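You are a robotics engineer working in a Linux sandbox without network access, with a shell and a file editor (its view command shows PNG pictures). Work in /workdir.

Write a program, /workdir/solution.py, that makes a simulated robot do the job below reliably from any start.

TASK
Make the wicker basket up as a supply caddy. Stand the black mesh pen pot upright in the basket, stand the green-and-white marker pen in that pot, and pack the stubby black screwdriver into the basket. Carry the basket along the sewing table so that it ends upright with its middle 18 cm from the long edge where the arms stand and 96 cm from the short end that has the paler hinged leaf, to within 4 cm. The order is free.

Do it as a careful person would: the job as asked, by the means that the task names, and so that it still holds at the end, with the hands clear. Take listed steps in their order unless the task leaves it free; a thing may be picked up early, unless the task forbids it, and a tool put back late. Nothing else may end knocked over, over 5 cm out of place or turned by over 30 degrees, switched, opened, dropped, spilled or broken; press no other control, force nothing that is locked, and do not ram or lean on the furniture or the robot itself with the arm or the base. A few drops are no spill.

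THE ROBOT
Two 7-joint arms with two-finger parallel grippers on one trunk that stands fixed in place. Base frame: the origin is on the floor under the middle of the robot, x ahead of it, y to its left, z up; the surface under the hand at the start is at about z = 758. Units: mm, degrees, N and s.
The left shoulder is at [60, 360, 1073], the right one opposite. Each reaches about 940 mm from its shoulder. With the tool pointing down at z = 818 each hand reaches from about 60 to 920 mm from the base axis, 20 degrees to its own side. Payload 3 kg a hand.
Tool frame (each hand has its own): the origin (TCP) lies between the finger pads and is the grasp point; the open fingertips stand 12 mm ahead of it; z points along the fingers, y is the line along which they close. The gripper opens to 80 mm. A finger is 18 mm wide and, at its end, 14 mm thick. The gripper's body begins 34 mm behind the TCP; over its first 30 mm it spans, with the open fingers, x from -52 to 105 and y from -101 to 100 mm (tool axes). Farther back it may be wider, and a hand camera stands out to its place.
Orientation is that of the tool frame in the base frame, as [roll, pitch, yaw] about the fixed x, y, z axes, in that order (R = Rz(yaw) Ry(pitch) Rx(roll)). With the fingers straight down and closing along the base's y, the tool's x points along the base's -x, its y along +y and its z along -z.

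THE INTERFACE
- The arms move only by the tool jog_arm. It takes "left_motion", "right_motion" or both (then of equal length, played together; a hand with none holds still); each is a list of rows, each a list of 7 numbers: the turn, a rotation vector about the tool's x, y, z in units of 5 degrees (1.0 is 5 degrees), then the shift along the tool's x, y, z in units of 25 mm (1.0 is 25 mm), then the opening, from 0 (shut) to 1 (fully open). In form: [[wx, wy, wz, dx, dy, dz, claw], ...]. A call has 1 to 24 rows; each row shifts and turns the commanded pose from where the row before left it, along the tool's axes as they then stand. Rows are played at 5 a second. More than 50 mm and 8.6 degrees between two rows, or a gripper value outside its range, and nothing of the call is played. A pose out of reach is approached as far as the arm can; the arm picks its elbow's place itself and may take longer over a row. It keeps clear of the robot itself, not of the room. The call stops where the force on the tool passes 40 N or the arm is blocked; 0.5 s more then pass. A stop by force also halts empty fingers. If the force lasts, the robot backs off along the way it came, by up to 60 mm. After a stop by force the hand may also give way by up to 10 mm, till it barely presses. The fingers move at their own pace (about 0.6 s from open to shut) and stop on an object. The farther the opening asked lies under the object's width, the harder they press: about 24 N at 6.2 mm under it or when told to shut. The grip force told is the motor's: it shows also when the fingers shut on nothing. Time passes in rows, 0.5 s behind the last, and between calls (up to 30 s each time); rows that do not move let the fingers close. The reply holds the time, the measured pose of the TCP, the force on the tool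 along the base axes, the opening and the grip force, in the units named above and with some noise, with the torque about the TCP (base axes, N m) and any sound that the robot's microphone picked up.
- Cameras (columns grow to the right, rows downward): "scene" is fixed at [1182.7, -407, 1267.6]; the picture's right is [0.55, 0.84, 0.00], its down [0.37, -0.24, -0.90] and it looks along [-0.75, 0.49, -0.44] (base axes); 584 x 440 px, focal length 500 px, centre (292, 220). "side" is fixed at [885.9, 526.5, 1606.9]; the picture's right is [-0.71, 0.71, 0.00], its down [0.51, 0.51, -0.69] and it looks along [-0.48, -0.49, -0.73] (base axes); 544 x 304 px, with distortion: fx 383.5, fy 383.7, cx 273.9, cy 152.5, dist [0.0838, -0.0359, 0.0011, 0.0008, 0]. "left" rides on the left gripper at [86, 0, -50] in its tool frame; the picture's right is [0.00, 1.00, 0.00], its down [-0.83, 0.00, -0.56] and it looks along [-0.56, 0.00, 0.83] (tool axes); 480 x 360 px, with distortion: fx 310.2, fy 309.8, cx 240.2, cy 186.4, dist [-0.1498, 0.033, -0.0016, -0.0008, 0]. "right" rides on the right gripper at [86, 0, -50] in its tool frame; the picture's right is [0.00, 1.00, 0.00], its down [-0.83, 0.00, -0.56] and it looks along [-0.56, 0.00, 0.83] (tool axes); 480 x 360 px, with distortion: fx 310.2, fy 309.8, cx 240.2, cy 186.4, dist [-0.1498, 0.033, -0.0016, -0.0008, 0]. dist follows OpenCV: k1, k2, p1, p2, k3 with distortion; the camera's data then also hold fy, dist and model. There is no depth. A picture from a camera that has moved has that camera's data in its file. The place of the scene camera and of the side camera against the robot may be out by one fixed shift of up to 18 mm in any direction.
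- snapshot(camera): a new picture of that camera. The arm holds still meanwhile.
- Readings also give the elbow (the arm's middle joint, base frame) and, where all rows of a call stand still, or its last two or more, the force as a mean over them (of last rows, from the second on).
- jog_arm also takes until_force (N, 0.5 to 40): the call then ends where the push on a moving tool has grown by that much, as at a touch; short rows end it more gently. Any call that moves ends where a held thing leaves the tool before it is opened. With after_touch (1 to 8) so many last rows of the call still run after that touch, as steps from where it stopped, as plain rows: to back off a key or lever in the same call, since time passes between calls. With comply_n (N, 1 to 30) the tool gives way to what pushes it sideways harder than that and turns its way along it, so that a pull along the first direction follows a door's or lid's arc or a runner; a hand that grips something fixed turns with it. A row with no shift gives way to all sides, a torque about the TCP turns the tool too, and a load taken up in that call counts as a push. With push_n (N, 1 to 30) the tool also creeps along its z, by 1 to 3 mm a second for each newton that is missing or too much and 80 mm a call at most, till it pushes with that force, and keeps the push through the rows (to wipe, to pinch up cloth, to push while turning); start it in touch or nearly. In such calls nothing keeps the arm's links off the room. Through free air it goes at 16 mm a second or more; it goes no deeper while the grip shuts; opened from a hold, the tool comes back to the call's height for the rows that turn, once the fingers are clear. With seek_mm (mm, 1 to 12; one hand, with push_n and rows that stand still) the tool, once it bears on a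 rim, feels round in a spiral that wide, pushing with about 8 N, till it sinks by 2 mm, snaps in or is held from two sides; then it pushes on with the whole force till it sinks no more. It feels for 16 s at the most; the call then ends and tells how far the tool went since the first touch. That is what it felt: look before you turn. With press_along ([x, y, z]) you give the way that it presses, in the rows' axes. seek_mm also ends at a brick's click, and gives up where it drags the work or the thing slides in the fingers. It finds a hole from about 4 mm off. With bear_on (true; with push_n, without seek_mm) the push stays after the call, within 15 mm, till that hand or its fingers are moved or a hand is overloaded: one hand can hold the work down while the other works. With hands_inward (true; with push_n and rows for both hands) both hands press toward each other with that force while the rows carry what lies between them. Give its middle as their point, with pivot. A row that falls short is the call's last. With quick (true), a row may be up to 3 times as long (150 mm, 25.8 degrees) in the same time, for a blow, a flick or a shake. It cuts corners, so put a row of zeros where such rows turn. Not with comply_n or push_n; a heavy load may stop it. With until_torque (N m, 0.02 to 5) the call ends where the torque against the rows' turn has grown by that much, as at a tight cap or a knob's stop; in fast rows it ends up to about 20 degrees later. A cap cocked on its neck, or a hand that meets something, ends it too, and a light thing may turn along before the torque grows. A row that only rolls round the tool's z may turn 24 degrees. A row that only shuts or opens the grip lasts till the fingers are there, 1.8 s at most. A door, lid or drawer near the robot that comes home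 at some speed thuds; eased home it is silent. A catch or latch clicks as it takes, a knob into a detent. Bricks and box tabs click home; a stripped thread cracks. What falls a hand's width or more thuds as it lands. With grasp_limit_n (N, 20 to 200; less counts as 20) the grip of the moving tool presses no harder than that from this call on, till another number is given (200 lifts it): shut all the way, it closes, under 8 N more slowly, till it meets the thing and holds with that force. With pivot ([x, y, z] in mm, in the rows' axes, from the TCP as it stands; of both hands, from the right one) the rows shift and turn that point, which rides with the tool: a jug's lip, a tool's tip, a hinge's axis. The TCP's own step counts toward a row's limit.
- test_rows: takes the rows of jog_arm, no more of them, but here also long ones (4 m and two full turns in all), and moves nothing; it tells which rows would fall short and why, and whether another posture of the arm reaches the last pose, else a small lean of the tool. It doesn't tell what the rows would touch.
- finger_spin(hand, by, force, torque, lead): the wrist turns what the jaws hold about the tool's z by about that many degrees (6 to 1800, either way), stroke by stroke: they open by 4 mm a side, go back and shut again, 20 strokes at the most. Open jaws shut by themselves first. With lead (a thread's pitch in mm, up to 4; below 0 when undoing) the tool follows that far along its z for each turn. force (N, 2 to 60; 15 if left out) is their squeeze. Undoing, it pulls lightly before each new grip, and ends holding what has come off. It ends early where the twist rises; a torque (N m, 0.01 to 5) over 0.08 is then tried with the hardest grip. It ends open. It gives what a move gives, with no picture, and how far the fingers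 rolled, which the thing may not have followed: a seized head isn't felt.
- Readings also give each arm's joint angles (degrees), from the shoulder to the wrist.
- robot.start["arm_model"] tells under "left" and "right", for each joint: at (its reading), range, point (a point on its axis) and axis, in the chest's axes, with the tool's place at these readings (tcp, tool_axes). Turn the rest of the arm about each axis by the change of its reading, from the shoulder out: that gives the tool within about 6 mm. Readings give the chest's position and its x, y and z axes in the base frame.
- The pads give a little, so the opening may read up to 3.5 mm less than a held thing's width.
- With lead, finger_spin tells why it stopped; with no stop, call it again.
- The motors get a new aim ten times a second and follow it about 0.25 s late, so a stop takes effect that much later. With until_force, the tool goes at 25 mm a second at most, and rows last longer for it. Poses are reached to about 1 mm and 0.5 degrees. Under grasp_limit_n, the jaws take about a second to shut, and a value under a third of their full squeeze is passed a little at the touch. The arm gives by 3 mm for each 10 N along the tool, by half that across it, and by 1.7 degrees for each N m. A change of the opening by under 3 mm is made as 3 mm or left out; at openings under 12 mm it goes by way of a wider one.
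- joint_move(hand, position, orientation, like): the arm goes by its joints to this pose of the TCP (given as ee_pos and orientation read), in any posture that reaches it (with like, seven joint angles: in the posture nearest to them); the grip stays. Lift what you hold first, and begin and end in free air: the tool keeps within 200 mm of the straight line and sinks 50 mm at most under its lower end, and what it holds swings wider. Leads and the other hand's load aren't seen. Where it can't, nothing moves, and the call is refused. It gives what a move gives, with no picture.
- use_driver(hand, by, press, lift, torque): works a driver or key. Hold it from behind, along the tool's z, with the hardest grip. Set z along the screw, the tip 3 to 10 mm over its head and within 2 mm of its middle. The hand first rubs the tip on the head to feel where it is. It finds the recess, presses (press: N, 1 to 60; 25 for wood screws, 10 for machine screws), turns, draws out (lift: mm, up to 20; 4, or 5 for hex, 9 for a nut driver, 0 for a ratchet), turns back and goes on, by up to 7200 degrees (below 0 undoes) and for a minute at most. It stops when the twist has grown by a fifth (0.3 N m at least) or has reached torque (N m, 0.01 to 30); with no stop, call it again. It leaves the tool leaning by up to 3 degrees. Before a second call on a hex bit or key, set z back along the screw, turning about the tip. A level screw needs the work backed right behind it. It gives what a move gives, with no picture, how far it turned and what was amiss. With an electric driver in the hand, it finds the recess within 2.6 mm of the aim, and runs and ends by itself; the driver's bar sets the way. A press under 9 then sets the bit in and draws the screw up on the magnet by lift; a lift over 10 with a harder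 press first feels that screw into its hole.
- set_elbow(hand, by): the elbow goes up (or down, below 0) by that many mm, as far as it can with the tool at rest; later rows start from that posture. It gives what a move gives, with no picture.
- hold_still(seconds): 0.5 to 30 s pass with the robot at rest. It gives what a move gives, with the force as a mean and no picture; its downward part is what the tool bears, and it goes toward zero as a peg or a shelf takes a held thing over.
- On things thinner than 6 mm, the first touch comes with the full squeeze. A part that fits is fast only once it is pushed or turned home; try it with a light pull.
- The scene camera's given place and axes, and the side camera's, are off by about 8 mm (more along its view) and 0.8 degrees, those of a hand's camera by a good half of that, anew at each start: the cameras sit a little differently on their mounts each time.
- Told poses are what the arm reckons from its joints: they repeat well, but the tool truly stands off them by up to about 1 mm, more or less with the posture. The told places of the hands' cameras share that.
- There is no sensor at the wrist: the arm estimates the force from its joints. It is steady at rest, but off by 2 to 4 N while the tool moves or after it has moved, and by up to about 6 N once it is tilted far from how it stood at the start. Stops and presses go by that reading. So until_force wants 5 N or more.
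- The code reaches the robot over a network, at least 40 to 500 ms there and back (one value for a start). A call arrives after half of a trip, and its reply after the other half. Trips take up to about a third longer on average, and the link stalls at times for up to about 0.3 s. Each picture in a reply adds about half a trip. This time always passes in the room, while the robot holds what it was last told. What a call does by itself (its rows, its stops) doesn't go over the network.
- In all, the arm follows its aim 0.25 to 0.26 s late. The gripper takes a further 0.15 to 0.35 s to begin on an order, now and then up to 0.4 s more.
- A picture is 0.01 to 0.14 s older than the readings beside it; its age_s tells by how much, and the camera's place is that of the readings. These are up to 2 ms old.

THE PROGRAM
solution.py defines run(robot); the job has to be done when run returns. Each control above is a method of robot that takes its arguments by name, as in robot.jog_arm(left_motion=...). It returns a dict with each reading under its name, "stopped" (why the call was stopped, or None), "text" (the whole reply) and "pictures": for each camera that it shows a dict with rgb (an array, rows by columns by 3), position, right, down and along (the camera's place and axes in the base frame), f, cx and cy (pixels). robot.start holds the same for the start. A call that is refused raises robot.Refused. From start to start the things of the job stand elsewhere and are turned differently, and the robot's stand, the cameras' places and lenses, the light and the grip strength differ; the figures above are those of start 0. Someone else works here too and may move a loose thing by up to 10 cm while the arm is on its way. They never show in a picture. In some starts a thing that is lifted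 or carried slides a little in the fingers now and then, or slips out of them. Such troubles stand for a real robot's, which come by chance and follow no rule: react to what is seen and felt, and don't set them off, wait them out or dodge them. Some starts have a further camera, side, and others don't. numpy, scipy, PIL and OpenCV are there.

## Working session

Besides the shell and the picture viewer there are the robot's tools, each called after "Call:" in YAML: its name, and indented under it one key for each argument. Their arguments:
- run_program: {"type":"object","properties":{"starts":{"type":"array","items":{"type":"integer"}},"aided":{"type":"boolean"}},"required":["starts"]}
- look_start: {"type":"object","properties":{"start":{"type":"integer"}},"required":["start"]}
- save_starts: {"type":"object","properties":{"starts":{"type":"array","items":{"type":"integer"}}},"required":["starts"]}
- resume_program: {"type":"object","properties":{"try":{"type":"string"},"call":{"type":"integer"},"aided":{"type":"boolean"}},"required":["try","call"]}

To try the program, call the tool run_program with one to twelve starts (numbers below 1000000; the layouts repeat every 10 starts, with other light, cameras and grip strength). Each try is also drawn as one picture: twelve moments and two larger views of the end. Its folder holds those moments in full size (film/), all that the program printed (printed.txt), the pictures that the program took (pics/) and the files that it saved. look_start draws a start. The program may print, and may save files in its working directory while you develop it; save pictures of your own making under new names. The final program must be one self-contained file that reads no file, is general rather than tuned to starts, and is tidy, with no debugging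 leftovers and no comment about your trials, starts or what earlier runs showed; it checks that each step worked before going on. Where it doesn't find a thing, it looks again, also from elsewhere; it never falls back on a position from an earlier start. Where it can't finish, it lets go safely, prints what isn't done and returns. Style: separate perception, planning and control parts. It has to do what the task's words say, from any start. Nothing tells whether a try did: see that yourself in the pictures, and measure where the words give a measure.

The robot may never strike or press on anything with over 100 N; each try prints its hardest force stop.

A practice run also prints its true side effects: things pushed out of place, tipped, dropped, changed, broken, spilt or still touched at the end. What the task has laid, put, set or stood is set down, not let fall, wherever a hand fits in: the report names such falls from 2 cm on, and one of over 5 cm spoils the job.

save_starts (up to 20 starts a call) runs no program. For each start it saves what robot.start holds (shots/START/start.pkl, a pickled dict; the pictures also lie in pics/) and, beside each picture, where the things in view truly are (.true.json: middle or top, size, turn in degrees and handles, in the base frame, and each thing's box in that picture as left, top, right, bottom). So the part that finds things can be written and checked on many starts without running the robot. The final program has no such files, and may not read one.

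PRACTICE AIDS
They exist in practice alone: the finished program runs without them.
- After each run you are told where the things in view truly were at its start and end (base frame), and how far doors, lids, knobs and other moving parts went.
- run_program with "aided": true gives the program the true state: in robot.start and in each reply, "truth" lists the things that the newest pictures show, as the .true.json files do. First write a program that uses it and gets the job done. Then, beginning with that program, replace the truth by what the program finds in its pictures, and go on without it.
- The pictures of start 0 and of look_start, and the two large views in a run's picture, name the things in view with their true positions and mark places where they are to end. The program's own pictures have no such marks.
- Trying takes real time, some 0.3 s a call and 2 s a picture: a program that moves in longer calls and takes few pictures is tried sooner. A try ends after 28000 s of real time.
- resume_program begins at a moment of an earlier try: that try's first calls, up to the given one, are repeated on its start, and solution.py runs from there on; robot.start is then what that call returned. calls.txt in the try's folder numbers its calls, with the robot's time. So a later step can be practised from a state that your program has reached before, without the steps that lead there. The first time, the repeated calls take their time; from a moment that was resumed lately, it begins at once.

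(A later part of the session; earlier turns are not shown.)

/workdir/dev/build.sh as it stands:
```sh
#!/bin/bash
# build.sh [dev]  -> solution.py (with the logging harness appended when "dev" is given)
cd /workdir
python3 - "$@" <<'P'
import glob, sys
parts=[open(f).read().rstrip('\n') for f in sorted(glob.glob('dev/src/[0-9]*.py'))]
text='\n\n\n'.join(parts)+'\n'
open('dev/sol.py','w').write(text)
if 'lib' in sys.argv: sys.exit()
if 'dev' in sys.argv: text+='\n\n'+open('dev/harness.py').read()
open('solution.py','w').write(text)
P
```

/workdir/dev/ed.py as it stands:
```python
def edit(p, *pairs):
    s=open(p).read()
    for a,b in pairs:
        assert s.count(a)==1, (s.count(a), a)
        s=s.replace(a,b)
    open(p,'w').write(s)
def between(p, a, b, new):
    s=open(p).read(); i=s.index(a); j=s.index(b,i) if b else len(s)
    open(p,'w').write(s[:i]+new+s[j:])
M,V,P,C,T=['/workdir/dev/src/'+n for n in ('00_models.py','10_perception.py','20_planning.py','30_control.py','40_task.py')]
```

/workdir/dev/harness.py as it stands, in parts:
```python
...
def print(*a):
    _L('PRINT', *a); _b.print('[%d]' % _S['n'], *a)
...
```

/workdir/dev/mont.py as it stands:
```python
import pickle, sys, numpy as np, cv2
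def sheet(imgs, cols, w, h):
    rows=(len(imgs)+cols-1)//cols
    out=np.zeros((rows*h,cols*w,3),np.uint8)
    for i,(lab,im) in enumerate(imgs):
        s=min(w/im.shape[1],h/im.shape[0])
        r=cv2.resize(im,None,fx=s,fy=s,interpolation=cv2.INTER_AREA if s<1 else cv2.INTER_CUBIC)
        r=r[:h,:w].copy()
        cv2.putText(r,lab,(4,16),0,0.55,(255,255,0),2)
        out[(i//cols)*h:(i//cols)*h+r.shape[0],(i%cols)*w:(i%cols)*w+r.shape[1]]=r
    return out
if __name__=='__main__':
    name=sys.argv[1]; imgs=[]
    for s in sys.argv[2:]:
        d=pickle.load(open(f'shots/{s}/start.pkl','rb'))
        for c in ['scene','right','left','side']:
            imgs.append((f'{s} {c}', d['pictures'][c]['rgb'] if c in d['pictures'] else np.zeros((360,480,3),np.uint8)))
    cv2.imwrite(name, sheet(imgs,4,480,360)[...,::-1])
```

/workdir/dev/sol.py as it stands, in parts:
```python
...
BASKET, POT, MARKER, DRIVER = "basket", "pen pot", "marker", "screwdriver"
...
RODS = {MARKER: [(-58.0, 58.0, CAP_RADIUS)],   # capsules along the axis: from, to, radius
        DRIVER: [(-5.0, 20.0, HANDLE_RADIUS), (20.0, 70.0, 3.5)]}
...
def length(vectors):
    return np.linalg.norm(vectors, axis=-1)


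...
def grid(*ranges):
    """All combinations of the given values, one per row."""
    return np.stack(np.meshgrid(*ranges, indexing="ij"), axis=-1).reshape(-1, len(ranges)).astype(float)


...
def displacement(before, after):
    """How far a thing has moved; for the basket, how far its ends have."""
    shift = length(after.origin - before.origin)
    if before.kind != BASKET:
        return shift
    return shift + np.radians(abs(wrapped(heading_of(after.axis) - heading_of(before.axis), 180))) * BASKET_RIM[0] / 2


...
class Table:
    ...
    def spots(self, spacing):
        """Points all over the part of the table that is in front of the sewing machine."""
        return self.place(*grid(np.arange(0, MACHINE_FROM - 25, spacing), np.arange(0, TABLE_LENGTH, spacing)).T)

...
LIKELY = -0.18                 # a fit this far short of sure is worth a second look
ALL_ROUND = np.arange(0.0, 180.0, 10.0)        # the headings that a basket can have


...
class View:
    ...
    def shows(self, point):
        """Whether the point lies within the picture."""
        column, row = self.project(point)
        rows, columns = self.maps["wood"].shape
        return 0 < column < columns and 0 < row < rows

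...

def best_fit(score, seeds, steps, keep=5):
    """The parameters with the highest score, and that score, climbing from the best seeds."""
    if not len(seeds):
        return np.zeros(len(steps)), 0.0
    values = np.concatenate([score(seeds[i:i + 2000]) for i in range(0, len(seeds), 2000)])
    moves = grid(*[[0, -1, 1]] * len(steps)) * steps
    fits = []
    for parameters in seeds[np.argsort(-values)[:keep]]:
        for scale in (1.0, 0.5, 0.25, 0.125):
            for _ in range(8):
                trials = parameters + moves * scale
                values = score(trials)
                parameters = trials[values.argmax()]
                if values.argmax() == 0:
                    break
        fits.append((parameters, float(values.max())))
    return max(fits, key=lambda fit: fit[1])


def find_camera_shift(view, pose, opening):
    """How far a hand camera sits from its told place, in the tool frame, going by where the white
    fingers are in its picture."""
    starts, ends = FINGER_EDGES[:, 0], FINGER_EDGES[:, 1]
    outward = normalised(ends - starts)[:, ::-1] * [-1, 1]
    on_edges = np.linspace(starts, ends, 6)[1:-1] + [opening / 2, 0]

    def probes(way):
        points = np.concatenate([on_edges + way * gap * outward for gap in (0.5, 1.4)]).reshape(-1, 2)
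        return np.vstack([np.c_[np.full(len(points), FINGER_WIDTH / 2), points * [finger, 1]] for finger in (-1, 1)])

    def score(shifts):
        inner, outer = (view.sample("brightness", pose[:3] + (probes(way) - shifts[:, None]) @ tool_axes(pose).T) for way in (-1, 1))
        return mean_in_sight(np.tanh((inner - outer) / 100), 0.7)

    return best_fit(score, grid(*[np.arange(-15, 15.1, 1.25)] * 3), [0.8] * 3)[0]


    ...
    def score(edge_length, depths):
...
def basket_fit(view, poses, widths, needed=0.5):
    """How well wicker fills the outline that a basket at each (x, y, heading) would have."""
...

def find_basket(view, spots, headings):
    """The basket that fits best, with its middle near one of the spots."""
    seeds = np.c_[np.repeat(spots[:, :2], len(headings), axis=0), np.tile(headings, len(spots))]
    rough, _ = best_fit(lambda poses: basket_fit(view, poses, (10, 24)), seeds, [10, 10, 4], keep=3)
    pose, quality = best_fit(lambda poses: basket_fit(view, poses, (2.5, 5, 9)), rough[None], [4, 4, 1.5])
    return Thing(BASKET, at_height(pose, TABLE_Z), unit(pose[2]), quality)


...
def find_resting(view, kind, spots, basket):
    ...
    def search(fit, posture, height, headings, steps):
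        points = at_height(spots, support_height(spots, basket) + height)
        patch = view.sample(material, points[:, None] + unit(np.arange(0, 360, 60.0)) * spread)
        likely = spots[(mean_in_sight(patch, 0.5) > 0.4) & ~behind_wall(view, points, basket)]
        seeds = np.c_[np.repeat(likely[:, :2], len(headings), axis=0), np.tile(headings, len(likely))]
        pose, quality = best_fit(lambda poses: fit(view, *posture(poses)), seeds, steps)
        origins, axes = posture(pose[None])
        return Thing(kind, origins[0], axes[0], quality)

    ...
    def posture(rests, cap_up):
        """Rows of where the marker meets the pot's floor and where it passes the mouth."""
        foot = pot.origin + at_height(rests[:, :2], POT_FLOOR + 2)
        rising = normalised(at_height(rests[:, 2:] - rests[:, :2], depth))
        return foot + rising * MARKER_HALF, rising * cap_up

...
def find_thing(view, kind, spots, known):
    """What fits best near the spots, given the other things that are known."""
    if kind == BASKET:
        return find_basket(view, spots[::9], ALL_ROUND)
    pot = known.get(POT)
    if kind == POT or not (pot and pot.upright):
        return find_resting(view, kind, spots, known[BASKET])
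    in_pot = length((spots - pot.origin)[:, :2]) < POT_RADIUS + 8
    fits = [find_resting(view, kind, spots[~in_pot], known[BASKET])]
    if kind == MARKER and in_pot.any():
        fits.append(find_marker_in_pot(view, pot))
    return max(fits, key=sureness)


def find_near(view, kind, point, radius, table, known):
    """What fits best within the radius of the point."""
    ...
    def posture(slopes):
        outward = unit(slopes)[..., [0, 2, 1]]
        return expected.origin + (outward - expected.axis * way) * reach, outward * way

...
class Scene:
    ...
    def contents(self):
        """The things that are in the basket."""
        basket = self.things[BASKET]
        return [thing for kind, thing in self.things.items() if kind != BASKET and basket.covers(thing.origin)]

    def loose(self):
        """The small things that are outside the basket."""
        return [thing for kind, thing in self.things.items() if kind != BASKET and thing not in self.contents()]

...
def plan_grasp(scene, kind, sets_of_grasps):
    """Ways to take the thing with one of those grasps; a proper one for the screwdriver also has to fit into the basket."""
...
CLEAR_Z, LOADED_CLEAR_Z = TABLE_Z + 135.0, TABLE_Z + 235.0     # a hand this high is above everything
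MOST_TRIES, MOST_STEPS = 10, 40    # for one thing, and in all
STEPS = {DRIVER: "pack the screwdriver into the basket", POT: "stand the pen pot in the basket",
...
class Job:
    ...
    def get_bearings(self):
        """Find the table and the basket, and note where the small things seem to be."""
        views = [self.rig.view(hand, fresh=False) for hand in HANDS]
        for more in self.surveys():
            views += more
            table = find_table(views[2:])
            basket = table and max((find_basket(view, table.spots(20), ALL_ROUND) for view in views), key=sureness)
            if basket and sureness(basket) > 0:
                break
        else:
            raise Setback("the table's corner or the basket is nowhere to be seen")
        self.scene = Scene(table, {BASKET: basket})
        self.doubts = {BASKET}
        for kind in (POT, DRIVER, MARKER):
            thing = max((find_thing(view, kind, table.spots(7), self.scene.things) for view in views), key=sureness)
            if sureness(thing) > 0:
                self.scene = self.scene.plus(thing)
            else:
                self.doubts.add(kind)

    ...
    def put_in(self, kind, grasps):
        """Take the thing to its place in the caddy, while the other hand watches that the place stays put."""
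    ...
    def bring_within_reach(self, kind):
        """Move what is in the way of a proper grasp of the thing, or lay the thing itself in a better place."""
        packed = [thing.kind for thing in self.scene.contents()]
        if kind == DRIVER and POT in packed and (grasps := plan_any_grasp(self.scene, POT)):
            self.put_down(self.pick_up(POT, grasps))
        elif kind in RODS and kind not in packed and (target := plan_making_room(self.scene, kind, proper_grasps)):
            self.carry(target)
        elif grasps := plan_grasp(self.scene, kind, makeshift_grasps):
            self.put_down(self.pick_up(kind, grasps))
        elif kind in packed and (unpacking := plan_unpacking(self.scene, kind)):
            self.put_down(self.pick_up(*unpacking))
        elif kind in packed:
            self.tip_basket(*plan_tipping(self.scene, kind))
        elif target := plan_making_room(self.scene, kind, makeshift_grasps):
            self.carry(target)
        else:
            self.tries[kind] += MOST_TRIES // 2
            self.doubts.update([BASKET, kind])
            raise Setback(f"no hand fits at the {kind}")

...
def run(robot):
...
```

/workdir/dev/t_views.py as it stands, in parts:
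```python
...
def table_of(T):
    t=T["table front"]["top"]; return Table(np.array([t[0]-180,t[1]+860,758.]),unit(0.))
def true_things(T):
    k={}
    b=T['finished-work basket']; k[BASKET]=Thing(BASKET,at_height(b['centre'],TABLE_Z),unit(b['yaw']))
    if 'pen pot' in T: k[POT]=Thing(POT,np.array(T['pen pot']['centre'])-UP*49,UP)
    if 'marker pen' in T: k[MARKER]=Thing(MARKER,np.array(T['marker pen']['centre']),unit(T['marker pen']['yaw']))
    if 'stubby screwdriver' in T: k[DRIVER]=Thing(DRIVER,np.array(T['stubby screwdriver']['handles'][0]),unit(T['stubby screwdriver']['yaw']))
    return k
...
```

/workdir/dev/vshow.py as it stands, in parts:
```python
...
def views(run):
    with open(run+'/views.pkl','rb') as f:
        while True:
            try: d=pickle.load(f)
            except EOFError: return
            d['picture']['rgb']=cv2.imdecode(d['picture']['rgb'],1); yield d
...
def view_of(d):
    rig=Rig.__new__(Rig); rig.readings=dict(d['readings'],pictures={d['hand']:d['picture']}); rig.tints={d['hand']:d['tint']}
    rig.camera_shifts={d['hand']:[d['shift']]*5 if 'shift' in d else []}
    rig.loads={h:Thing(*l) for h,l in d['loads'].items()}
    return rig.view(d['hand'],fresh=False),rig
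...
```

```bash
cd /workdir/dev; cp sol.py /tmp/sol_old.py; cat > /tmp/e.py <<'EOF'
from ed import *
edit(V,
('''def best_fit(score, seeds, steps, keep=5):
    """The parameters with the highest score, and that score, climbing from the best seeds."""
    if not len(seeds):
        return np.zeros(len(steps)), 0.0
    values = np.concatenate([score(seeds[i:i + 2000]) for i in range(0, len(seeds), 2000)])
    moves = grid(*[[0, -1, 1]] * len(steps)) * steps
    fits = []
    for parameters in seeds[np.argsort(-values)[:keep]]:
''','''def by_score(score, seeds):
    """The seeds, the one with the highest score first."""
    if not len(seeds):
        return seeds
    return seeds[np.argsort(-np.concatenate([score(seeds[i:i + 2000]) for i in range(0, len(seeds), 2000)]))]


def best_fit(score, seeds, steps, keep=5):
    """The parameters with the highest score, and that score, climbing from the best seeds."""
    moves = grid(*[[0, -1, 1]] * len(steps)) * steps
    fits = []
    for parameters in by_score(score, seeds)[:keep]:
'''),
('''    return max(fits, key=lambda fit: fit[1])
''','''    return max(fits, key=lambda fit: fit[1], default=(np.zeros(len(steps)), 0.0))
'''),
('''def find_basket(view, spots, headings):
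    """The basket that fits best, with its middle near one of the spots."""
    seeds = np.c_[np.repeat(spots[:, :2], len(headings), axis=0), np.tile(headings, len(spots))]
    rough, _ = best_fit(lambda poses: basket_fit(view, poses, (10, 24)), seeds, [10, 10, 4], keep=3)
    pose, quality = best_fit(lambda poses: basket_fit(view, poses, (2.5, 5, 9)), rough[None], [4, 4, 1.5])
''','''def find_basket(view, spots):
    """The basket that fits best, with its middle near one of the spots. The floor may pass for wicker
    at a rough look, so a few places get a close one."""
    def rough(poses):
        return basket_fit(view, poses, (10, 24))

    seeds, places = by_score(rough, turned(spots, np.arange(0, 180, 10.0))), []
    while len(seeds) and len(places) < 3:
        near = length(seeds[:, :2] - seeds[0, :2]) < 60
        places.append(best_fit(rough, seeds[near][:3], [10, 10, 4])[0])
        seeds = seeds[~near]
    pose, quality = best_fit(lambda poses: basket_fit(view, poses, (2.5, 5, 9)), np.array(places), [4, 4, 1.5])
'''),
('''ALL_ROUND = np.arange(0.0, 180.0, 10.0)        # the headings that a basket can have
''',''),
('''def find_camera_shift(''','''def turned(spots, headings):
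    """Rows of x, y and heading: each of the spots with each of the headings."""
    return np.c_[np.repeat(spots[:, :2], len(headings), axis=0), np.tile(headings, len(spots))]


def find_camera_shift('''),
('''        seeds = np.c_[np.repeat(likely[:, :2], len(headings), axis=0), np.tile(headings, len(likely))]
        pose, quality = best_fit(lambda poses: fit(view, *posture(poses)), seeds, steps)
''','''        pose, quality = best_fit(lambda poses: fit(view, *posture(poses)), turned(likely, headings), steps)
'''),
('find_basket(view, spots[::9], ALL_ROUND)','find_basket(view, spots[::9])'),
)
edit(T,('find_basket(view, table.spots(20), ALL_ROUND)','find_basket(view, table.spots(20))'),
('MOST_TRIES, MOST_STEPS = 10, 40 ','MOST_TRIES, MOST_STEPS = 14, 50 '),
('''        elif kind in packed:
            self.tip_basket''','''        elif kind == MARKER and kind in packed and POT in loose and (grasps := plan_grasp(self.scene, POT, proper_grasps)):
            self.put_in(POT, grasps)       # when the basket is tipped, the pot stops the marker from rolling too far
        elif kind in packed:
            self.tip_basket'''),
('''        packed = [thing.kind for thing in self.scene.contents()]
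        if kind == DRIVER and POT''','''        packed, loose = ([thing.kind for thing in things] for things in (self.scene.contents(), self.scene.loose()))
        if kind == DRIVER and POT'''),
('elif kind in RODS and kind not in packed and','elif kind in RODS and kind in loose and'),
)
EOF
PYTHONPATH=. python3 /tmp/e.py; cd ..; dev/build.sh lib; cat > /tmp/b.py <<'EOF'
import sys,glob,time; sys.path.insert(0,'/workdir/dev'); sys.path.insert(0,'/tmp')
from vshow import *
from t_views import *
import sol_old
from multiprocessing import Pool
def one(run):
    out=[]
    for d in views(run):
        T=d['truth']
        if d['caller'] not in ('undisturbed','look_at') or 'finished-work basket' not in T or 'table front' not in T: continue
        v,_=view_of(d); k=true_things(T)
        if not v.shows(k[BASKET].origin): continue
        rs=np.random.RandomState(d['id']); p=k[BASKET].origin+np.r_[rs.uniform(-60,60,2),0]
        t=time.time(); a=find_near(v,BASKET,p,130,table_of(T),k); t=time.time()-t
        b=sol_old.find_near(v,BASKET,p,130,table_of(T),k)
        out.append((run[5:],d['id'],d['caller'],a.score,displacement(k[BASKET],a),b.score,displacement(k[BASKET],b),t))
    return out
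if __name__=='__main__':
    runs=[r[:-10] for r in sorted(glob.glob('runs/02[23]_*/views.pkl')+glob.glob('runs/03[1-6]_*/views.pkl'))]
    R=sum(Pool(2).map(one,runs),[])
    print(len(R),'new bad',sum(r[4]>20 for r in R),'old bad',sum(r[6]>20 for r in R),'time',np.mean([r[7] for r in R]))
    for r in R:
        if r[4]>20 or r[6]>20: print(*r[:3],'new %.2f %.0f old %.2f %.0f'%r[3:7])
    print(np.percentile([r[3] for r in R if r[4]<20],[0,1,5,50]))
EOF
timeout 550 python3 /tmp/b.py
```

```text
410 new bad 22 old bad 40 time 0.18955729589229678
022_start43 23 look_at new 0.43 136 old 0.43 136
022_start44 18 undisturbed new 0.35 63 old 0.23 44
022_start44 26 look_at new 0.30 172 old 0.30 172
022_start46 21 look_at new 0.41 146 old 0.41 146
022_start47 23 look_at new 0.61 180 old 0.61 180
022_start48 21 look_at new 0.43 132 old 0.43 132
022_start49 21 look_at new 0.38 126 old 0.32 143
023_start24 26 look_at new 0.41 175 old 0.41 175
023_start42 21 look_at new 0.48 4 old 0.32 115
023_start50 26 look_at new 0.45 6 old 0.30 123
023_start53 21 look_at new 0.36 148 old 0.34 63
023_start54 26 look_at new 0.30 171 old 0.30 171
023_start56 19 look_at new 0.38 141 old 0.37 108
023_start57 8 look_at new 0.43 156 old 0.43 156
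023_start57 24 look_at new 0.56 168 old 0.56 168
023_start58 23 look_at new 0.40 146 old 0.40 145
023_start59 21 look_at new 0.44 119 old 0.44 119
031_start55 19 look_at new 0.31 127 old 0.36 140
032_start20 8 look_at new 0.58 2 old 0.57 57
032_start20 55 look_at new 0.34 125 old 0.33 130
032_start20 77 look_at new 0.30 101 old 0.30 112
033_start25 11 look_at new 0.86 2 old 0.62 72
033_start25 19 look_at new 0.32 106 old 0.29 114
035_start37 38 undisturbed new 0.67 6 old 0.43 142
035_start37 40 undisturbed new 0.69 7 old 0.39 142
035_start37 41 undisturbed new 0.67 7 old 0.41 140
035_start37 47 undisturbed new 0.69 7 old 0.42 148
035_start37 49 undisturbed new 0.70 7 old 0.41 143
035_start37 55 undisturbed new 0.71 7 old 0.40 149
036_start39 20 look_at new 0.82 2 old 0.71 192
036_start39 33 look_at new 0.78 2 old 0.78 197
036_start39 51 look_at new 0.74 194 old 0.74 194
036_start39 86 look_at new 0.79 6 old 0.75 192
036_start39 90 look_at new 0.77 2 old 0.67 197
036_start39 97 look_at new 0.81 2 old 0.67 194
036_start39 103 look_at new 0.77 194 old 0.77 194
036_start39 109 look_at new 0.79 2 old 0.75 193
036_start39 116 look_at new 0.70 2 old 0.67 195
036_start39 129 look_at new 0.62 4 old 0.57 193
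036_start39 138 look_at new 0.39 126 old 0.40 119
[0.5 0.5 0.6 0.8]
```

```bash
cd /workdir; python3 dev/vshow.py 036_start39:51,103,33 022_start44:18 022_start47:23 023_start57:24
```

```text
(no output)
```

View /workdir/dev/m.png

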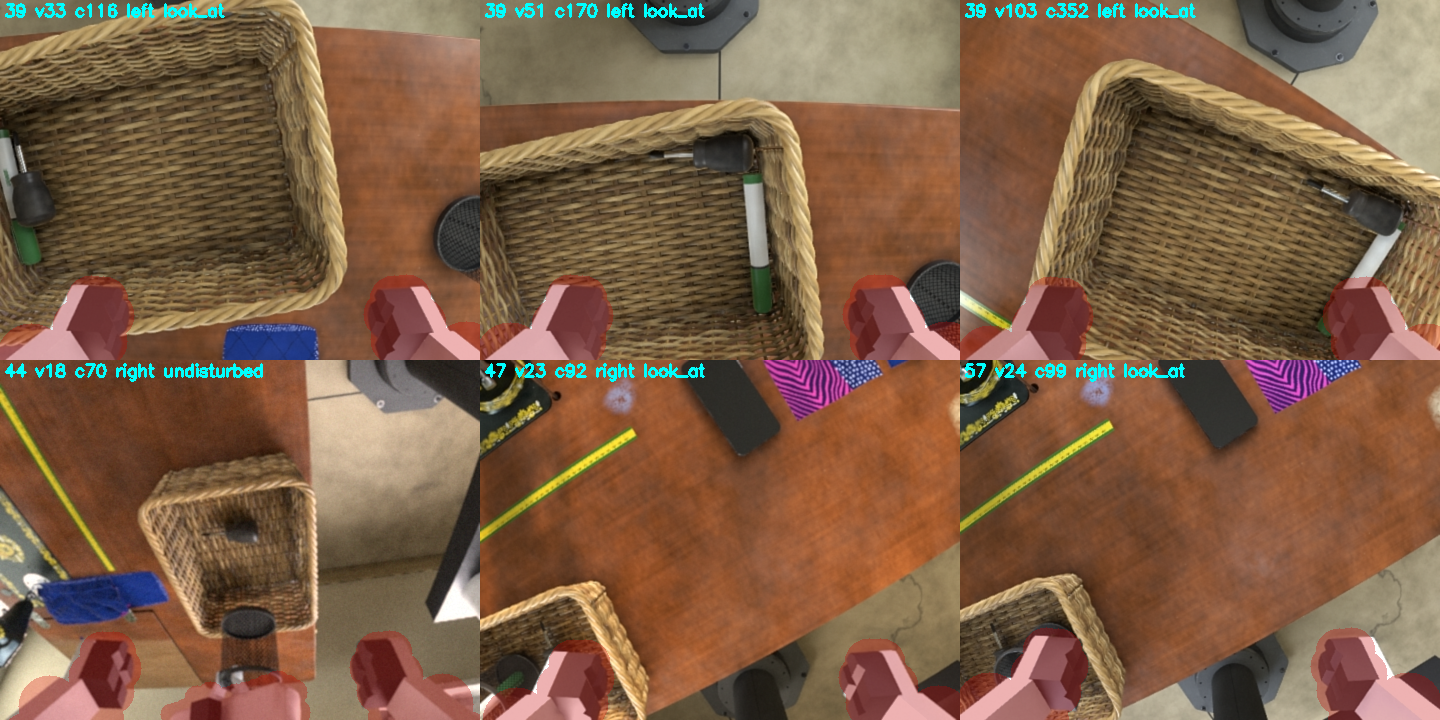

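```bash
cd /workdir; dev/build.sh dev; python3 -c "import solution"; rm -f log.txt; cat dev/summ.py | head -40
```

```text
import pickle, json, glob, sys, numpy as np
for s in map(int, sys.argv[1:]):
    d=pickle.load(open(f'shots/{s}/start.pkl','rb'))
    T={}
    for f in glob.glob(f'shots/{s}/pics/*.true.json'):
        for t in json.load(open(f))['things']: T[t['name']]=t
    print('start',s, list(d['pictures']), d['left_ee_pos'], d['left_orientation'], d['right_ee_pos'], d['right_orientation'], d['chest position'])
    for n,t in T.items():
        print('   ',n,{k:v for k,v in t.items() if k not in('name','box')})
    for c,p in d['pictures'].items(): print('      ',c,p['rgb'].shape,p['position'],p['f'],p.get('dist'), p.get('model'))
```

Call:
run_program:
  starts: [60,61,62,63,64,65,66,67,68,69]
  aided: true

```text
start 60: the program ran to its end; ended at 265 s after 135 calls; force stops 0; side effects: none; picture: runs/037_start60/film.png
truly, at the start (base frame, mm): pen pot middle [518.0, 365.0, 807.0], turned 29.0 degrees; basket top [660.0, 100.0, 766.0], turned -90.0 degrees; marker pen middle [718.0, -133.0, 767.0], turned 12.0 degrees; stubby screwdriver middle [683.0, -239.0, 774.0], turned -87.0 degrees; finished-work basket middle [660.0, 100.0, 808.0], turned -90.0 degrees; table front top [660.0, -60.0, 758.0], turned -90.0 degrees; mobile phone middle [835.0, -315.0, 762.0], turned -86.0 degrees; hand crank middle [1050.0, -198.0, 956.0], turned to -0.0 degrees (shut 0.0, open 360.0)
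truly, at the end (base frame, mm): pen pot middle [656.0, -104.0, 815.0], turned 56.0 degrees; basket top [654.0, -156.0, 766.0], turned -90.0 degrees; marker pen middle [655.0, -98.0, 837.0], turned 56.0 degrees; stubby screwdriver middle [672.0, -181.0, 782.0], turned 2.0 degrees; finished-work basket middle [654.0, -156.0, 808.0], turned -90.0 degrees; table front top [660.0, -60.0, 758.0], turned -90.0 degrees
truly, parts that move: hand crank turns from 0 (shut) to 360 (open) degrees: -0 at the start, -0 to -0 on the way, -0 at the end; winder spindle turns from 0 (shut) to 360 (open) degrees: 0 at the start, 0 to 0 on the way, 0 at the end; hand wheel turns from 0 (shut) to 360 (open) degrees: -0 at the start, -0 to -0 on the way, -0 at the end; bobbin winder lever turns from 0 (shut) to 50 (open) degrees: 0 at the start, 0 to 0 on the way, 0 at the end; presser foot slides from 0 (shut) to 10 (open) mm: 1 at the start, 1 to 1 on the way, 1 at the end; stitch length lever turns from 30 (shut) to -28 (open) degrees: 22 at the start, 22 to 22 on the way, 22 at the end; needle bar slides from -3 (shut) to 29 (open) mm: 7.7 at the start, 7.7 to 7.7 on the way, 7.7 at the end; slide plate slides from 0 (shut) to 52 (open) mm: 0 at the start, 0 to 0 on the way, 0 at the end
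[135] Done: the caddy is made up and stands at its place.

start 61: the program ran to its end; ended at 264 s after 109 calls; force stops 0; side effects: none; picture: runs/037_start61/film.png
truly, at the start (base frame, mm): pen pot middle [546.0, 476.0, 807.0], turned 116.0 degrees; basket top [639.0, 8.0, 766.0], turned -81.0 degrees; marker pen middle [589.0, -487.0, 767.0], turned -105.0 degrees; stubby screwdriver middle [834.0, -305.0, 774.0], turned -66.0 degrees; finished-work basket middle [639.0, 8.0, 808.0], turned -81.0 degrees; table front top [660.0, -160.0, 758.0], turned -90.0 degrees
truly, at the end (base frame, mm): pen pot middle [635.0, -305.0, 815.0], turned 108.0 degrees; basket top [650.0, -258.0, 766.0], turned -89.0 degrees; marker pen middle [625.0, -297.0, 834.0], turned -41.0 degrees; stubby screwdriver middle [654.0, -174.0, 778.0], turned -25.0 degrees; finished-work basket middle [650.0, -258.0, 808.0], turned -89.0 degrees; table front top [660.0, -160.0, 758.0], turned -90.0 degrees
truly, parts that move: winder spindle turns from 0 (shut) to 360 (open) degrees: 0 at the start, 0 to 0 on the way, 0 at the end; foot pressure screw turns from -180 (shut) to 180 (open) degrees: 0 at the start, 0 to 0 on the way, 0 at the end; thread take-up lever slides from -35 (shut) to 12 (open) mm: -0 at the start, -0 to -0 on the way, -0 at the end; hand crank turns from 0 (shut) to 360 (open) degrees: -0 at the start, -0 to -0 on the way, -0 at the end; hand wheel turns from 0 (shut) to 360 (open) degrees: -0 at the start, -0 to -0 on the way, -0 at the end; bobbin winder lever turns from 0 (shut) to 50 (open) degrees: 0 at the start, 0 to 0 on the way, 0 at the end; presser foot slides from 0 (shut) to 10 (open) mm: 1 at the start, 1 to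 1 on the way, 1 at the end; thread tension dial turns from -120 (shut) to 120 (open) degrees: 0 at the start, 0 to 0 on the way, 0 at the end
[109] Done: the caddy is made up and stands at its place.

start 62: the program ran to its end; ended at 246 s after 121 calls; force stops 0; side effects: none; picture: runs/037_start62/film.png
truly, at the start (base frame, mm): pen pot middle [536.0, 446.0, 807.0], turned 126.0 degrees; basket top [644.0, 21.0, 766.0], turned 3.0 degrees; marker pen middle [535.0, -372.0, 767.0], turned -114.0 degrees; stubby screwdriver middle [606.0, -485.0, 774.0], turned -159.0 degrees; finished-work basket middle [644.0, 21.0, 808.0], turned 3.0 degrees; table front top [610.0, -110.0, 758.0], turned -90.0 degrees; mobile phone middle [785.0, -365.0, 762.0], turned -86.0 degrees; hand crank middle [1000.0, -248.0, 956.0], turned to -0.0 degrees (shut 0.0, open 360.0)
truly, at the end (base frame, mm): pen pot middle [669.0, -211.0, 815.0], turned 95.0 degrees; basket top [611.0, -211.0, 766.0], turned 0.0 degrees; marker pen middle [683.0, -204.0, 836.0], turned -155.0 degrees; stubby screwdriver middle [584.0, -229.0, 782.0], turned -91.0 degrees; finished-work basket middle [611.0, -211.0, 808.0], turned 0.0 degrees; table front top [610.0, -110.0, 758.0], turned -90.0 degrees
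truly, parts that move: hand crank turns from 0 (shut) to 360 (open) degrees: -0 at the start, -0 to -0 on the way, -0 at the end; winder spindle turns from 0 (shut) to 360 (open) degrees: 0 at the start, 0 to 0 on the way, 0 at the end; foot pressure screw turns from -180 (shut) to 180 (open) degrees: 0 at the start, 0 to 0 on the way, 0 at the end; presser foot slides from 0 (shut) to 10 (open) mm: 1 at the start, 1 to 1 on the way, 1 at the end; hand wheel turns from 0 (shut) to 360 (open) degrees: -0 at the start, -0 to -0 on the way, -0 at the end; thread tension dial turns from -120 (shut) to 120 (open) degrees: 0 at the start, 0 to 0 on the way, 0 at the end; bobbin winder lever turns from 0 (shut) to 50 (open) degrees: 0 at the start, 0 to 0 on the way, 0 at the end; slide plate slides from 0 (shut) to 52 (open) mm: 0 at the start, 0 to 0 on the way, 0 at the end
[44] Setback: the pen pot has been moved.
[121] Done: the caddy is made up and stands at its place.

start 63: the program ran to its end; ended at 222 s after 111 calls; force stops 0; side effects: none; picture: runs/037_start63/film.png
truly, at the start (base frame, mm): pen pot middle [668.0, 373.0, 807.0], turned 105.0 degrees; basket top [660.0, 116.0, 766.0], turned -91.0 degrees; marker pen middle [839.0, -207.0, 767.0], turned -159.0 degrees; stubby screwdriver middle [550.0, -163.0, 774.0], turned -25.0 degrees; finished-work basket middle [660.0, 116.0, 808.0], turned -91.0 degrees; table front top [660.0, -110.0, 758.0], turned -90.0 degrees
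truly, at the end (base frame, mm): pen pot middle [638.0, -166.0, 815.0], turned 106.0 degrees; basket top [654.0, -212.0, 766.0], turned -90.0 degrees; marker pen middle [635.0, -148.0, 836.0], turned 107.0 degrees; stubby screwdriver middle [632.0, -241.0, 782.0], turned -175.0 degrees; finished-work basket middle [654.0, -212.0, 808.0], turned -90.0 degrees; table front top [660.0, -110.0, 758.0], turned -90.0 degrees
truly, parts that move: foot pressure screw turns from -180 (shut) to 180 (open) degrees: 0 at the start, 0 to 0 on the way, 0 at the end; needle bar slides from -3 (shut) to 29 (open) mm: 7.7 at the start, 7.7 to 7.7 on the way, 7.7 at the end; middle table drawer slides from 0 (shut) to 240 (open) mm: 0 at the start, 0 to 0 on the way, 0 at the end; stitch length lever turns from 30 (shut) to -28 (open) degrees: 22 at the start, 22 to 22 on the way, 22 at the end; winder spindle turns from 0 (shut) to 360 (open) degrees: 0 at the start, 0 to 0 on the way, 0 at the end; hand wheel turns from 0 (shut) to 360 (open) degrees: -0 at the start, -0 to -0 on the way, -0 at the end; hand crank turns from 0 (shut) to 360 (open) degrees: -0 at the start, -0 to -0 on the way, -0 at the end; bobbin winder lever turns from 0 (shut) to 50 (open) degrees: 0 at the start, 0 to 0 on the way, 0 at the end
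[111] Done: the caddy is made up and stands at its place.

start 64: the program ran to its end; ended at 587 s after 366 calls; force stops 0; side effects: pen pot tipped; picture: runs/037_start64/film.png
truly, at the start (base frame, mm): pen pot middle [693.0, 449.0, 807.0], turned -60.0 degrees; basket top [660.0, 50.0, 766.0], turned -90.0 degrees; marker pen middle [658.0, -384.0, 767.0], turned -142.0 degrees; stubby screwdriver middle [766.0, -176.0, 774.0], turned 19.0 degrees; finished-work basket middle [660.0, 50.0, 808.0], turned -90.0 degrees; table front top [660.0, -110.0, 758.0], turned -90.0 degrees; mobile phone middle [835.0, -365.0, 762.0], turned -86.0 degrees; hand crank middle [1050.0, -248.0, 956.0], turned to -0.0 degrees (shut 0.0, open 360.0)
truly, at the end (base frame, mm): pen pot middle [564.0, 259.0, 805.0], turned -91.0 degrees; basket top [601.0, 169.0, 766.0], turned -91.0 degrees; marker pen middle [658.0, -384.0, 767.0], turned -142.0 degrees; stubby screwdriver middle [557.0, 144.0, 775.0], turned -4.0 degrees; finished-work basket middle [601.0, 169.0, 808.0], turned -91.0 degrees; table front top [660.0, -110.0, 758.0], turned -90.0 degrees
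truly, parts that move: hand crank turns from 0 (shut) to 360 (open) degrees: -0 at the start, -0 to -0 on the way, -0 at the end; foot pressure screw turns from -180 (shut) to 180 (open) degrees: 0 at the start, 0 to 0 on the way, 0 at the end; thread take-up lever slides from -35 (shut) to 12 (open) mm: -0 at the start, -0 to -0 on the way, -0 at the end; winder spindle turns from 0 (shut) to 360 (open) degrees: 0 at the start, 0 to 0 on the way, 0 at the end; needle bar slides from -3 (shut) to 29 (open) mm: 7.7 at the start, 7.7 to 7.7 on the way, 7.7 at the end; thread tension dial turns from -120 (shut) to 120 (open) degrees: 0 at the start, 0 to 0 on the way, 0 at the end; presser foot slides from 0 (shut) to 10 (open) mm: 1 at the start, 1 to 1 on the way, 1 at the end; hand wheel turns from 0 (shut) to 360 (open) degrees: -0 at the start, -0 to -0 on the way, -0 at the end
[43] Setback: the screwdriver has left the right hand.
[83] Setback: the screwdriver has left the right hand.
[125] Setback: the pen pot has left the left hand.
[280] Setback: the pen pot is nowhere to be seen.
[283] Setback: something is in the way of the basket or of the hands at its rim.
[289] Setback: something is in the way of the basket or of the hands at its rim.
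[295] Setback: something is in the way of the basket or of the hands at its rim.
[301] Setback: something is in the way of the basket or of the hands at its rim.
[307] Setback: something is in the way of the basket or of the hands at its rim.
[313] Setback: something is in the way of the basket or of the hands at its rim.
[319] Setback: something is in the way of the basket or of the hands at its rim.
[325] Setback: something is in the way of the basket or of the hands at its rim.
[331] Setback: something is in the way of the basket or of the hands at its rim.
[337] Setback: something is in the way of the basket or of the hands at its rim.
[343] Setback: something is in the way of the basket or of the hands at its rim.
[349] Setback: something is in the way of the basket or of the hands at its rim.
[355] Setback: something is in the way of the basket or of the hands at its rim.
[361] Setback: something is in the way of the basket or of the hands at its rim.
[366] Not done: stand the pen pot in the basket.
[366] Not done: stand the marker in the pot.
[366] Not done: carry the basket to its place.

start 65: the program ran to its end; ended at 235 s after 117 calls; force stops 0; side effects: none; picture: runs/037_start65/film.png
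truly, at the start (base frame, mm): pen pot middle [579.0, 404.0, 807.0], turned 75.0 degrees; basket top [647.0, 167.0, 766.0], turned 88.0 degrees; marker pen middle [596.0, -359.0, 767.0], turned -7.0 degrees; stubby screwdriver middle [829.0, -216.0, 774.0], turned 103.0 degrees; finished-work basket middle [647.0, 167.0, 808.0], turned 88.0 degrees; table front top [660.0, -110.0, 758.0], turned -90.0 degrees
truly, at the end (base frame, mm): pen pot middle [655.0, -158.0, 815.0], turned 77.0 degrees; basket top [654.0, -207.0, 766.0], turned 90.0 degrees; marker pen middle [665.0, -144.0, 836.0], turned 57.0 degrees; stubby screwdriver middle [633.0, -227.0, 782.0], turned 178.0 degrees; finished-work basket middle [654.0, -207.0, 808.0], turned 90.0 degrees; table front top [660.0, -110.0, 758.0], turned -90.0 degrees
truly, parts that move: foot pressure screw turns from -180 (shut) to 180 (open) degrees: 0 at the start, 0 to 0 on the way, 0 at the end; hand crank turns from 0 (shut) to 360 (open) degrees: -0 at the start, -0 to -0 on the way, -0 at the end; stitch length lever turns from 30 (shut) to -28 (open) degrees: 22 at the start, 22 to 22 on the way, 22 at the end; hand wheel turns from 0 (shut) to 360 (open) degrees: -0 at the start, -0 to -0 on the way, -0 at the end; winder spindle turns from 0 (shut) to 360 (open) degrees: 0 at the start, 0 to 0 on the way, 0 at the end; bobbin winder lever turns from 0 (shut) to 50 (open) degrees: 0 at the start, 0 to 0 on the way, 0 at the end; middle table drawer slides from 0 (shut) to 240 (open) mm: 0 at the start, 0 to 0 on the way, 0 at the end; presser foot slides from 0 (shut) to 10 (open) mm: 1 at the start, 1 to 1 on the way, 1 at the end
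[39] Setback: the pen pot has been moved.
[117] Done: the caddy is made up and stands at its place.

start 66: the program ran to its end; ended at 290 s after 156 calls; force stops 0; side effects: none; picture: runs/037_start66/film.png
truly, at the start (base frame, mm): pen pot middle [540.0, 419.0, 807.0], turned -180.0 degrees; basket top [610.0, 100.0, 766.0], turned -90.0 degrees; marker pen middle [509.0, -167.0, 767.0], turned 36.0 degrees; stubby screwdriver middle [627.0, -431.0, 774.0], turned 105.0 degrees; finished-work basket middle [610.0, 100.0, 808.0], turned -90.0 degrees; table front top [610.0, -60.0, 758.0], turned -90.0 degrees; mobile phone middle [785.0, -315.0, 762.0], turned -86.0 degrees; hand crank middle [1000.0, -198.0, 956.0], turned to -0.0 degrees (shut 0.0, open 360.0)
truly, at the end (base frame, mm): pen pot middle [619.0, -184.0, 815.0], turned 178.0 degrees; basket top [603.0, -155.0, 766.0], turned -90.0 degrees; marker pen middle [628.0, -200.0, 836.0], turned 118.0 degrees; stubby screwdriver middle [593.0, -115.0, 782.0], turned -165.0 degrees; finished-work basket middle [603.0, -155.0, 808.0], turned -90.0 degrees; table front top [610.0, -60.0, 758.0], turned -90.0 degrees
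truly, parts that move: hand crank turns from 0 (shut) to 360 (open) degrees: -0 at the start, -0 to -0 on the way, -0 at the end; foot pressure screw turns from -180 (shut) to 180 (open) degrees: 0 at the start, 0 to 0 on the way, 0 at the end; thread take-up lever slides from -35 (shut) to 12 (open) mm: -0 at the start, -0 to -0 on the way, -0 at the end; winder spindle turns from 0 (shut) to 360 (open) degrees: 0 at the start, 0 to 0 on the way, 0 at the end; needle bar slides from -3 (shut) to 29 (open) mm: 7.7 at the start, 7.7 to 7.7 on the way, 7.7 at the end; stitch length lever turns from 30 (shut) to -28 (open) degrees: 22 at the start, 22 to 22 on the way, 22 at the end; bobbin winder lever turns from 0 (shut) to 50 (open) degrees: 0 at the start, 0 to 0 on the way, 0 at the end; thread tension dial turns from -120 (shut) to 120 (open) degrees: 0 at the start, 0 to 0 on the way, 0 at the end
[21] Setback: the screwdriver has left the right hand.
[72] Setback: the screwdriver has left the right hand.
[156] Done: the caddy is made up and stands at its place.

start 67: the program ran to its end; ended at 258 s after 124 calls; force stops 0; side effects: none; picture: runs/037_start67/film.png
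truly, at the start (base frame, mm): pen pot middle [539.0, 602.0, 807.0], turned -72.0 degrees; basket top [590.0, 130.0, 766.0], turned -98.0 degrees; marker pen middle [625.0, -351.0, 767.0], turned 145.0 degrees; stubby screwdriver middle [620.0, -179.0, 774.0], turned -112.0 degrees; finished-work basket middle [590.0, 130.0, 808.0], turned -98.0 degrees; table front top [610.0, -60.0, 758.0], turned -90.0 degrees
truly, at the end (base frame, mm): pen pot middle [605.0, -98.0, 815.0], turned -36.0 degrees; basket top [605.0, -158.0, 766.0], turned -90.0 degrees; marker pen middle [596.0, -83.0, 836.0], turned -67.0 degrees; stubby screwdriver middle [625.0, -183.0, 782.0], turned 0.0 degrees; finished-work basket middle [605.0, -158.0, 808.0], turned -90.0 degrees; table front top [610.0, -60.0, 758.0], turned -90.0 degrees
truly, parts that move: foot pressure screw turns from -180 (shut) to 180 (open) degrees: 0 at the start, 0 to 0 on the way, 0 at the end; winder spindle turns from 0 (shut) to 360 (open) degrees: 0 at the start, 0 to 0 on the way, 0 at the end; needle bar slides from -3 (shut) to 29 (open) mm: 7.7 at the start, 7.7 to 7.7 on the way, 7.7 at the end; stitch length lever turns from 30 (shut) to -28 (open) degrees: 22 at the start, 22 to 22 on the way, 22 at the end; hand wheel turns from 0 (shut) to 360 (open) degrees: -0 at the start, -0 to -0 on the way, -0 at the end; hand crank turns from 0 (shut) to 360 (open) degrees: -0 at the start, -0 to -0 on the way, -0 at the end; bobbin winder lever turns from 0 (shut) to 50 (open) degrees: 0 at the start, 0 to 0 on the way, 0 at the end; presser foot slides from 0 (shut) to 10 (open) mm: 1 at the start, 1 to 1 on the way, 1 at the end
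[67] Setback: the marker has left the right hand.
[124] Done: the caddy is made up and stands at its place.

start 68: the program ran to its end; ended at 260 s after 112 calls; force stops 0; side effects: none; picture: runs/037_start68/film.png
truly, at the start (base frame, mm): pen pot middle [701.0, 333.0, 807.0], turned -91.0 degrees; basket top [660.0, 0.0, 766.0], turned -90.0 degrees; marker pen middle [592.0, -372.0, 767.0], turned 94.0 degrees; stubby screwdriver middle [765.0, -286.0, 774.0], turned 140.0 degrees; finished-work basket middle [660.0, 0.0, 808.0], turned -90.0 degrees; table front top [660.0, -160.0, 758.0], turned -90.0 degrees
truly, at the end (base frame, mm): pen pot middle [658.0, -206.0, 815.0], turned -89.0 degrees; basket top [657.0, -253.0, 766.0], turned -91.0 degrees; marker pen middle [665.0, -192.0, 836.0], turned 75.0 degrees; stubby screwdriver middle [634.0, -281.0, 782.0], turned 179.0 degrees; finished-work basket middle [657.0, -253.0, 808.0], turned -91.0 degrees; table front top [660.0, -160.0, 758.0], turned -90.0 degrees
truly, parts that move: hand crank turns from 0 (shut) to 360 (open) degrees: -0 at the start, -0 to -0 on the way, -0 at the end; hand wheel turns from 0 (shut) to 360 (open) degrees: -0 at the start, -0 to -0 on the way, -0 at the end; winder spindle turns from 0 (shut) to 360 (open) degrees: 0 at the start, 0 to 0 on the way, 0 at the end; bobbin winder lever turns from 0 (shut) to 50 (open) degrees: 0 at the start, 0 to 0 on the way, 0 at the end; foot pressure screw turns from -180 (shut) to 180 (open) degrees: 0 at the start, 0 to 0 on the way, 0 at the end; stitch length lever turns from 30 (shut) to -28 (open) degrees: 22 at the start, 22 to 22 on the way, 22 at the end; needle bar slides from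 -3 (shut) to 29 (open) mm: 7.7 at the start, 7.7 to 7.7 on the way, 7.7 at the end; presser foot slides from 0 (shut) to 10 (open) mm: 1 at the start, 1 to 1 on the way, 1 at the end
[112] Done: the caddy is made up and stands at its place.

start 69: the program ran to its end; ended at 229 s after 114 calls; force stops 0; side effects: none; picture: runs/037_start69/film.png
truly, at the start (base frame, mm): pen pot middle [542.0, 422.0, 807.0], turned 113.0 degrees; basket top [623.0, 16.0, 766.0], turned 101.0 degrees; marker pen middle [572.0, -299.0, 767.0], turned -108.0 degrees; stubby screwdriver middle [663.0, -576.0, 774.0], turned -152.0 degrees; finished-work basket middle [623.0, 16.0, 808.0], turned 101.0 degrees; table front top [660.0, -160.0, 758.0], turned -90.0 degrees
truly, at the end (base frame, mm): pen pot middle [655.0, -198.0, 815.0], turned 67.0 degrees; basket top [653.0, -255.0, 766.0], turned 90.0 degrees; marker pen middle [664.0, -183.0, 836.0], turned 70.0 degrees; stubby screwdriver middle [635.0, -285.0, 782.0], turned -177.0 degrees; finished-work basket middle [653.0, -255.0, 808.0], turned 90.0 degrees; table front top [660.0, -160.0, 758.0], turned -90.0 degrees
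truly, parts that move: winder spindle turns from 0 (shut) to 360 (open) degrees: 0 at the start, 0 to 0 on the way, 0 at the end; foot pressure screw turns from -180 (shut) to 180 (open) degrees: 0 at the start, 0 to 0 on the way, 0 at the end; hand crank turns from 0 (shut) to 360 (open) degrees: -0 at the start, -0 to -0 on the way, -0 at the end; needle bar slides from -3 (shut) to 29 (open) mm: 7.7 at the start, 7.7 to 7.7 on the way, 7.7 at the end; presser foot slides from 0 (shut) to 10 (open) mm: 1 at the start, 1 to 1 on the way, 1 at the end; slide plate slides from 0 (shut) to 52 (open) mm: 0 at the start, 0 to 0 on the way, 0 at the end; left table drawer slides from 0 (shut) to 240 (open) mm: 0 at the start, 0 to 0 on the way, 0 at the end; table leaf turns from 0 (shut) to 119 (open) degrees: -0 at the start, -0 to -0 on the way, -0 at the end
[114] Done: the caddy is made up and stands at its place.
```

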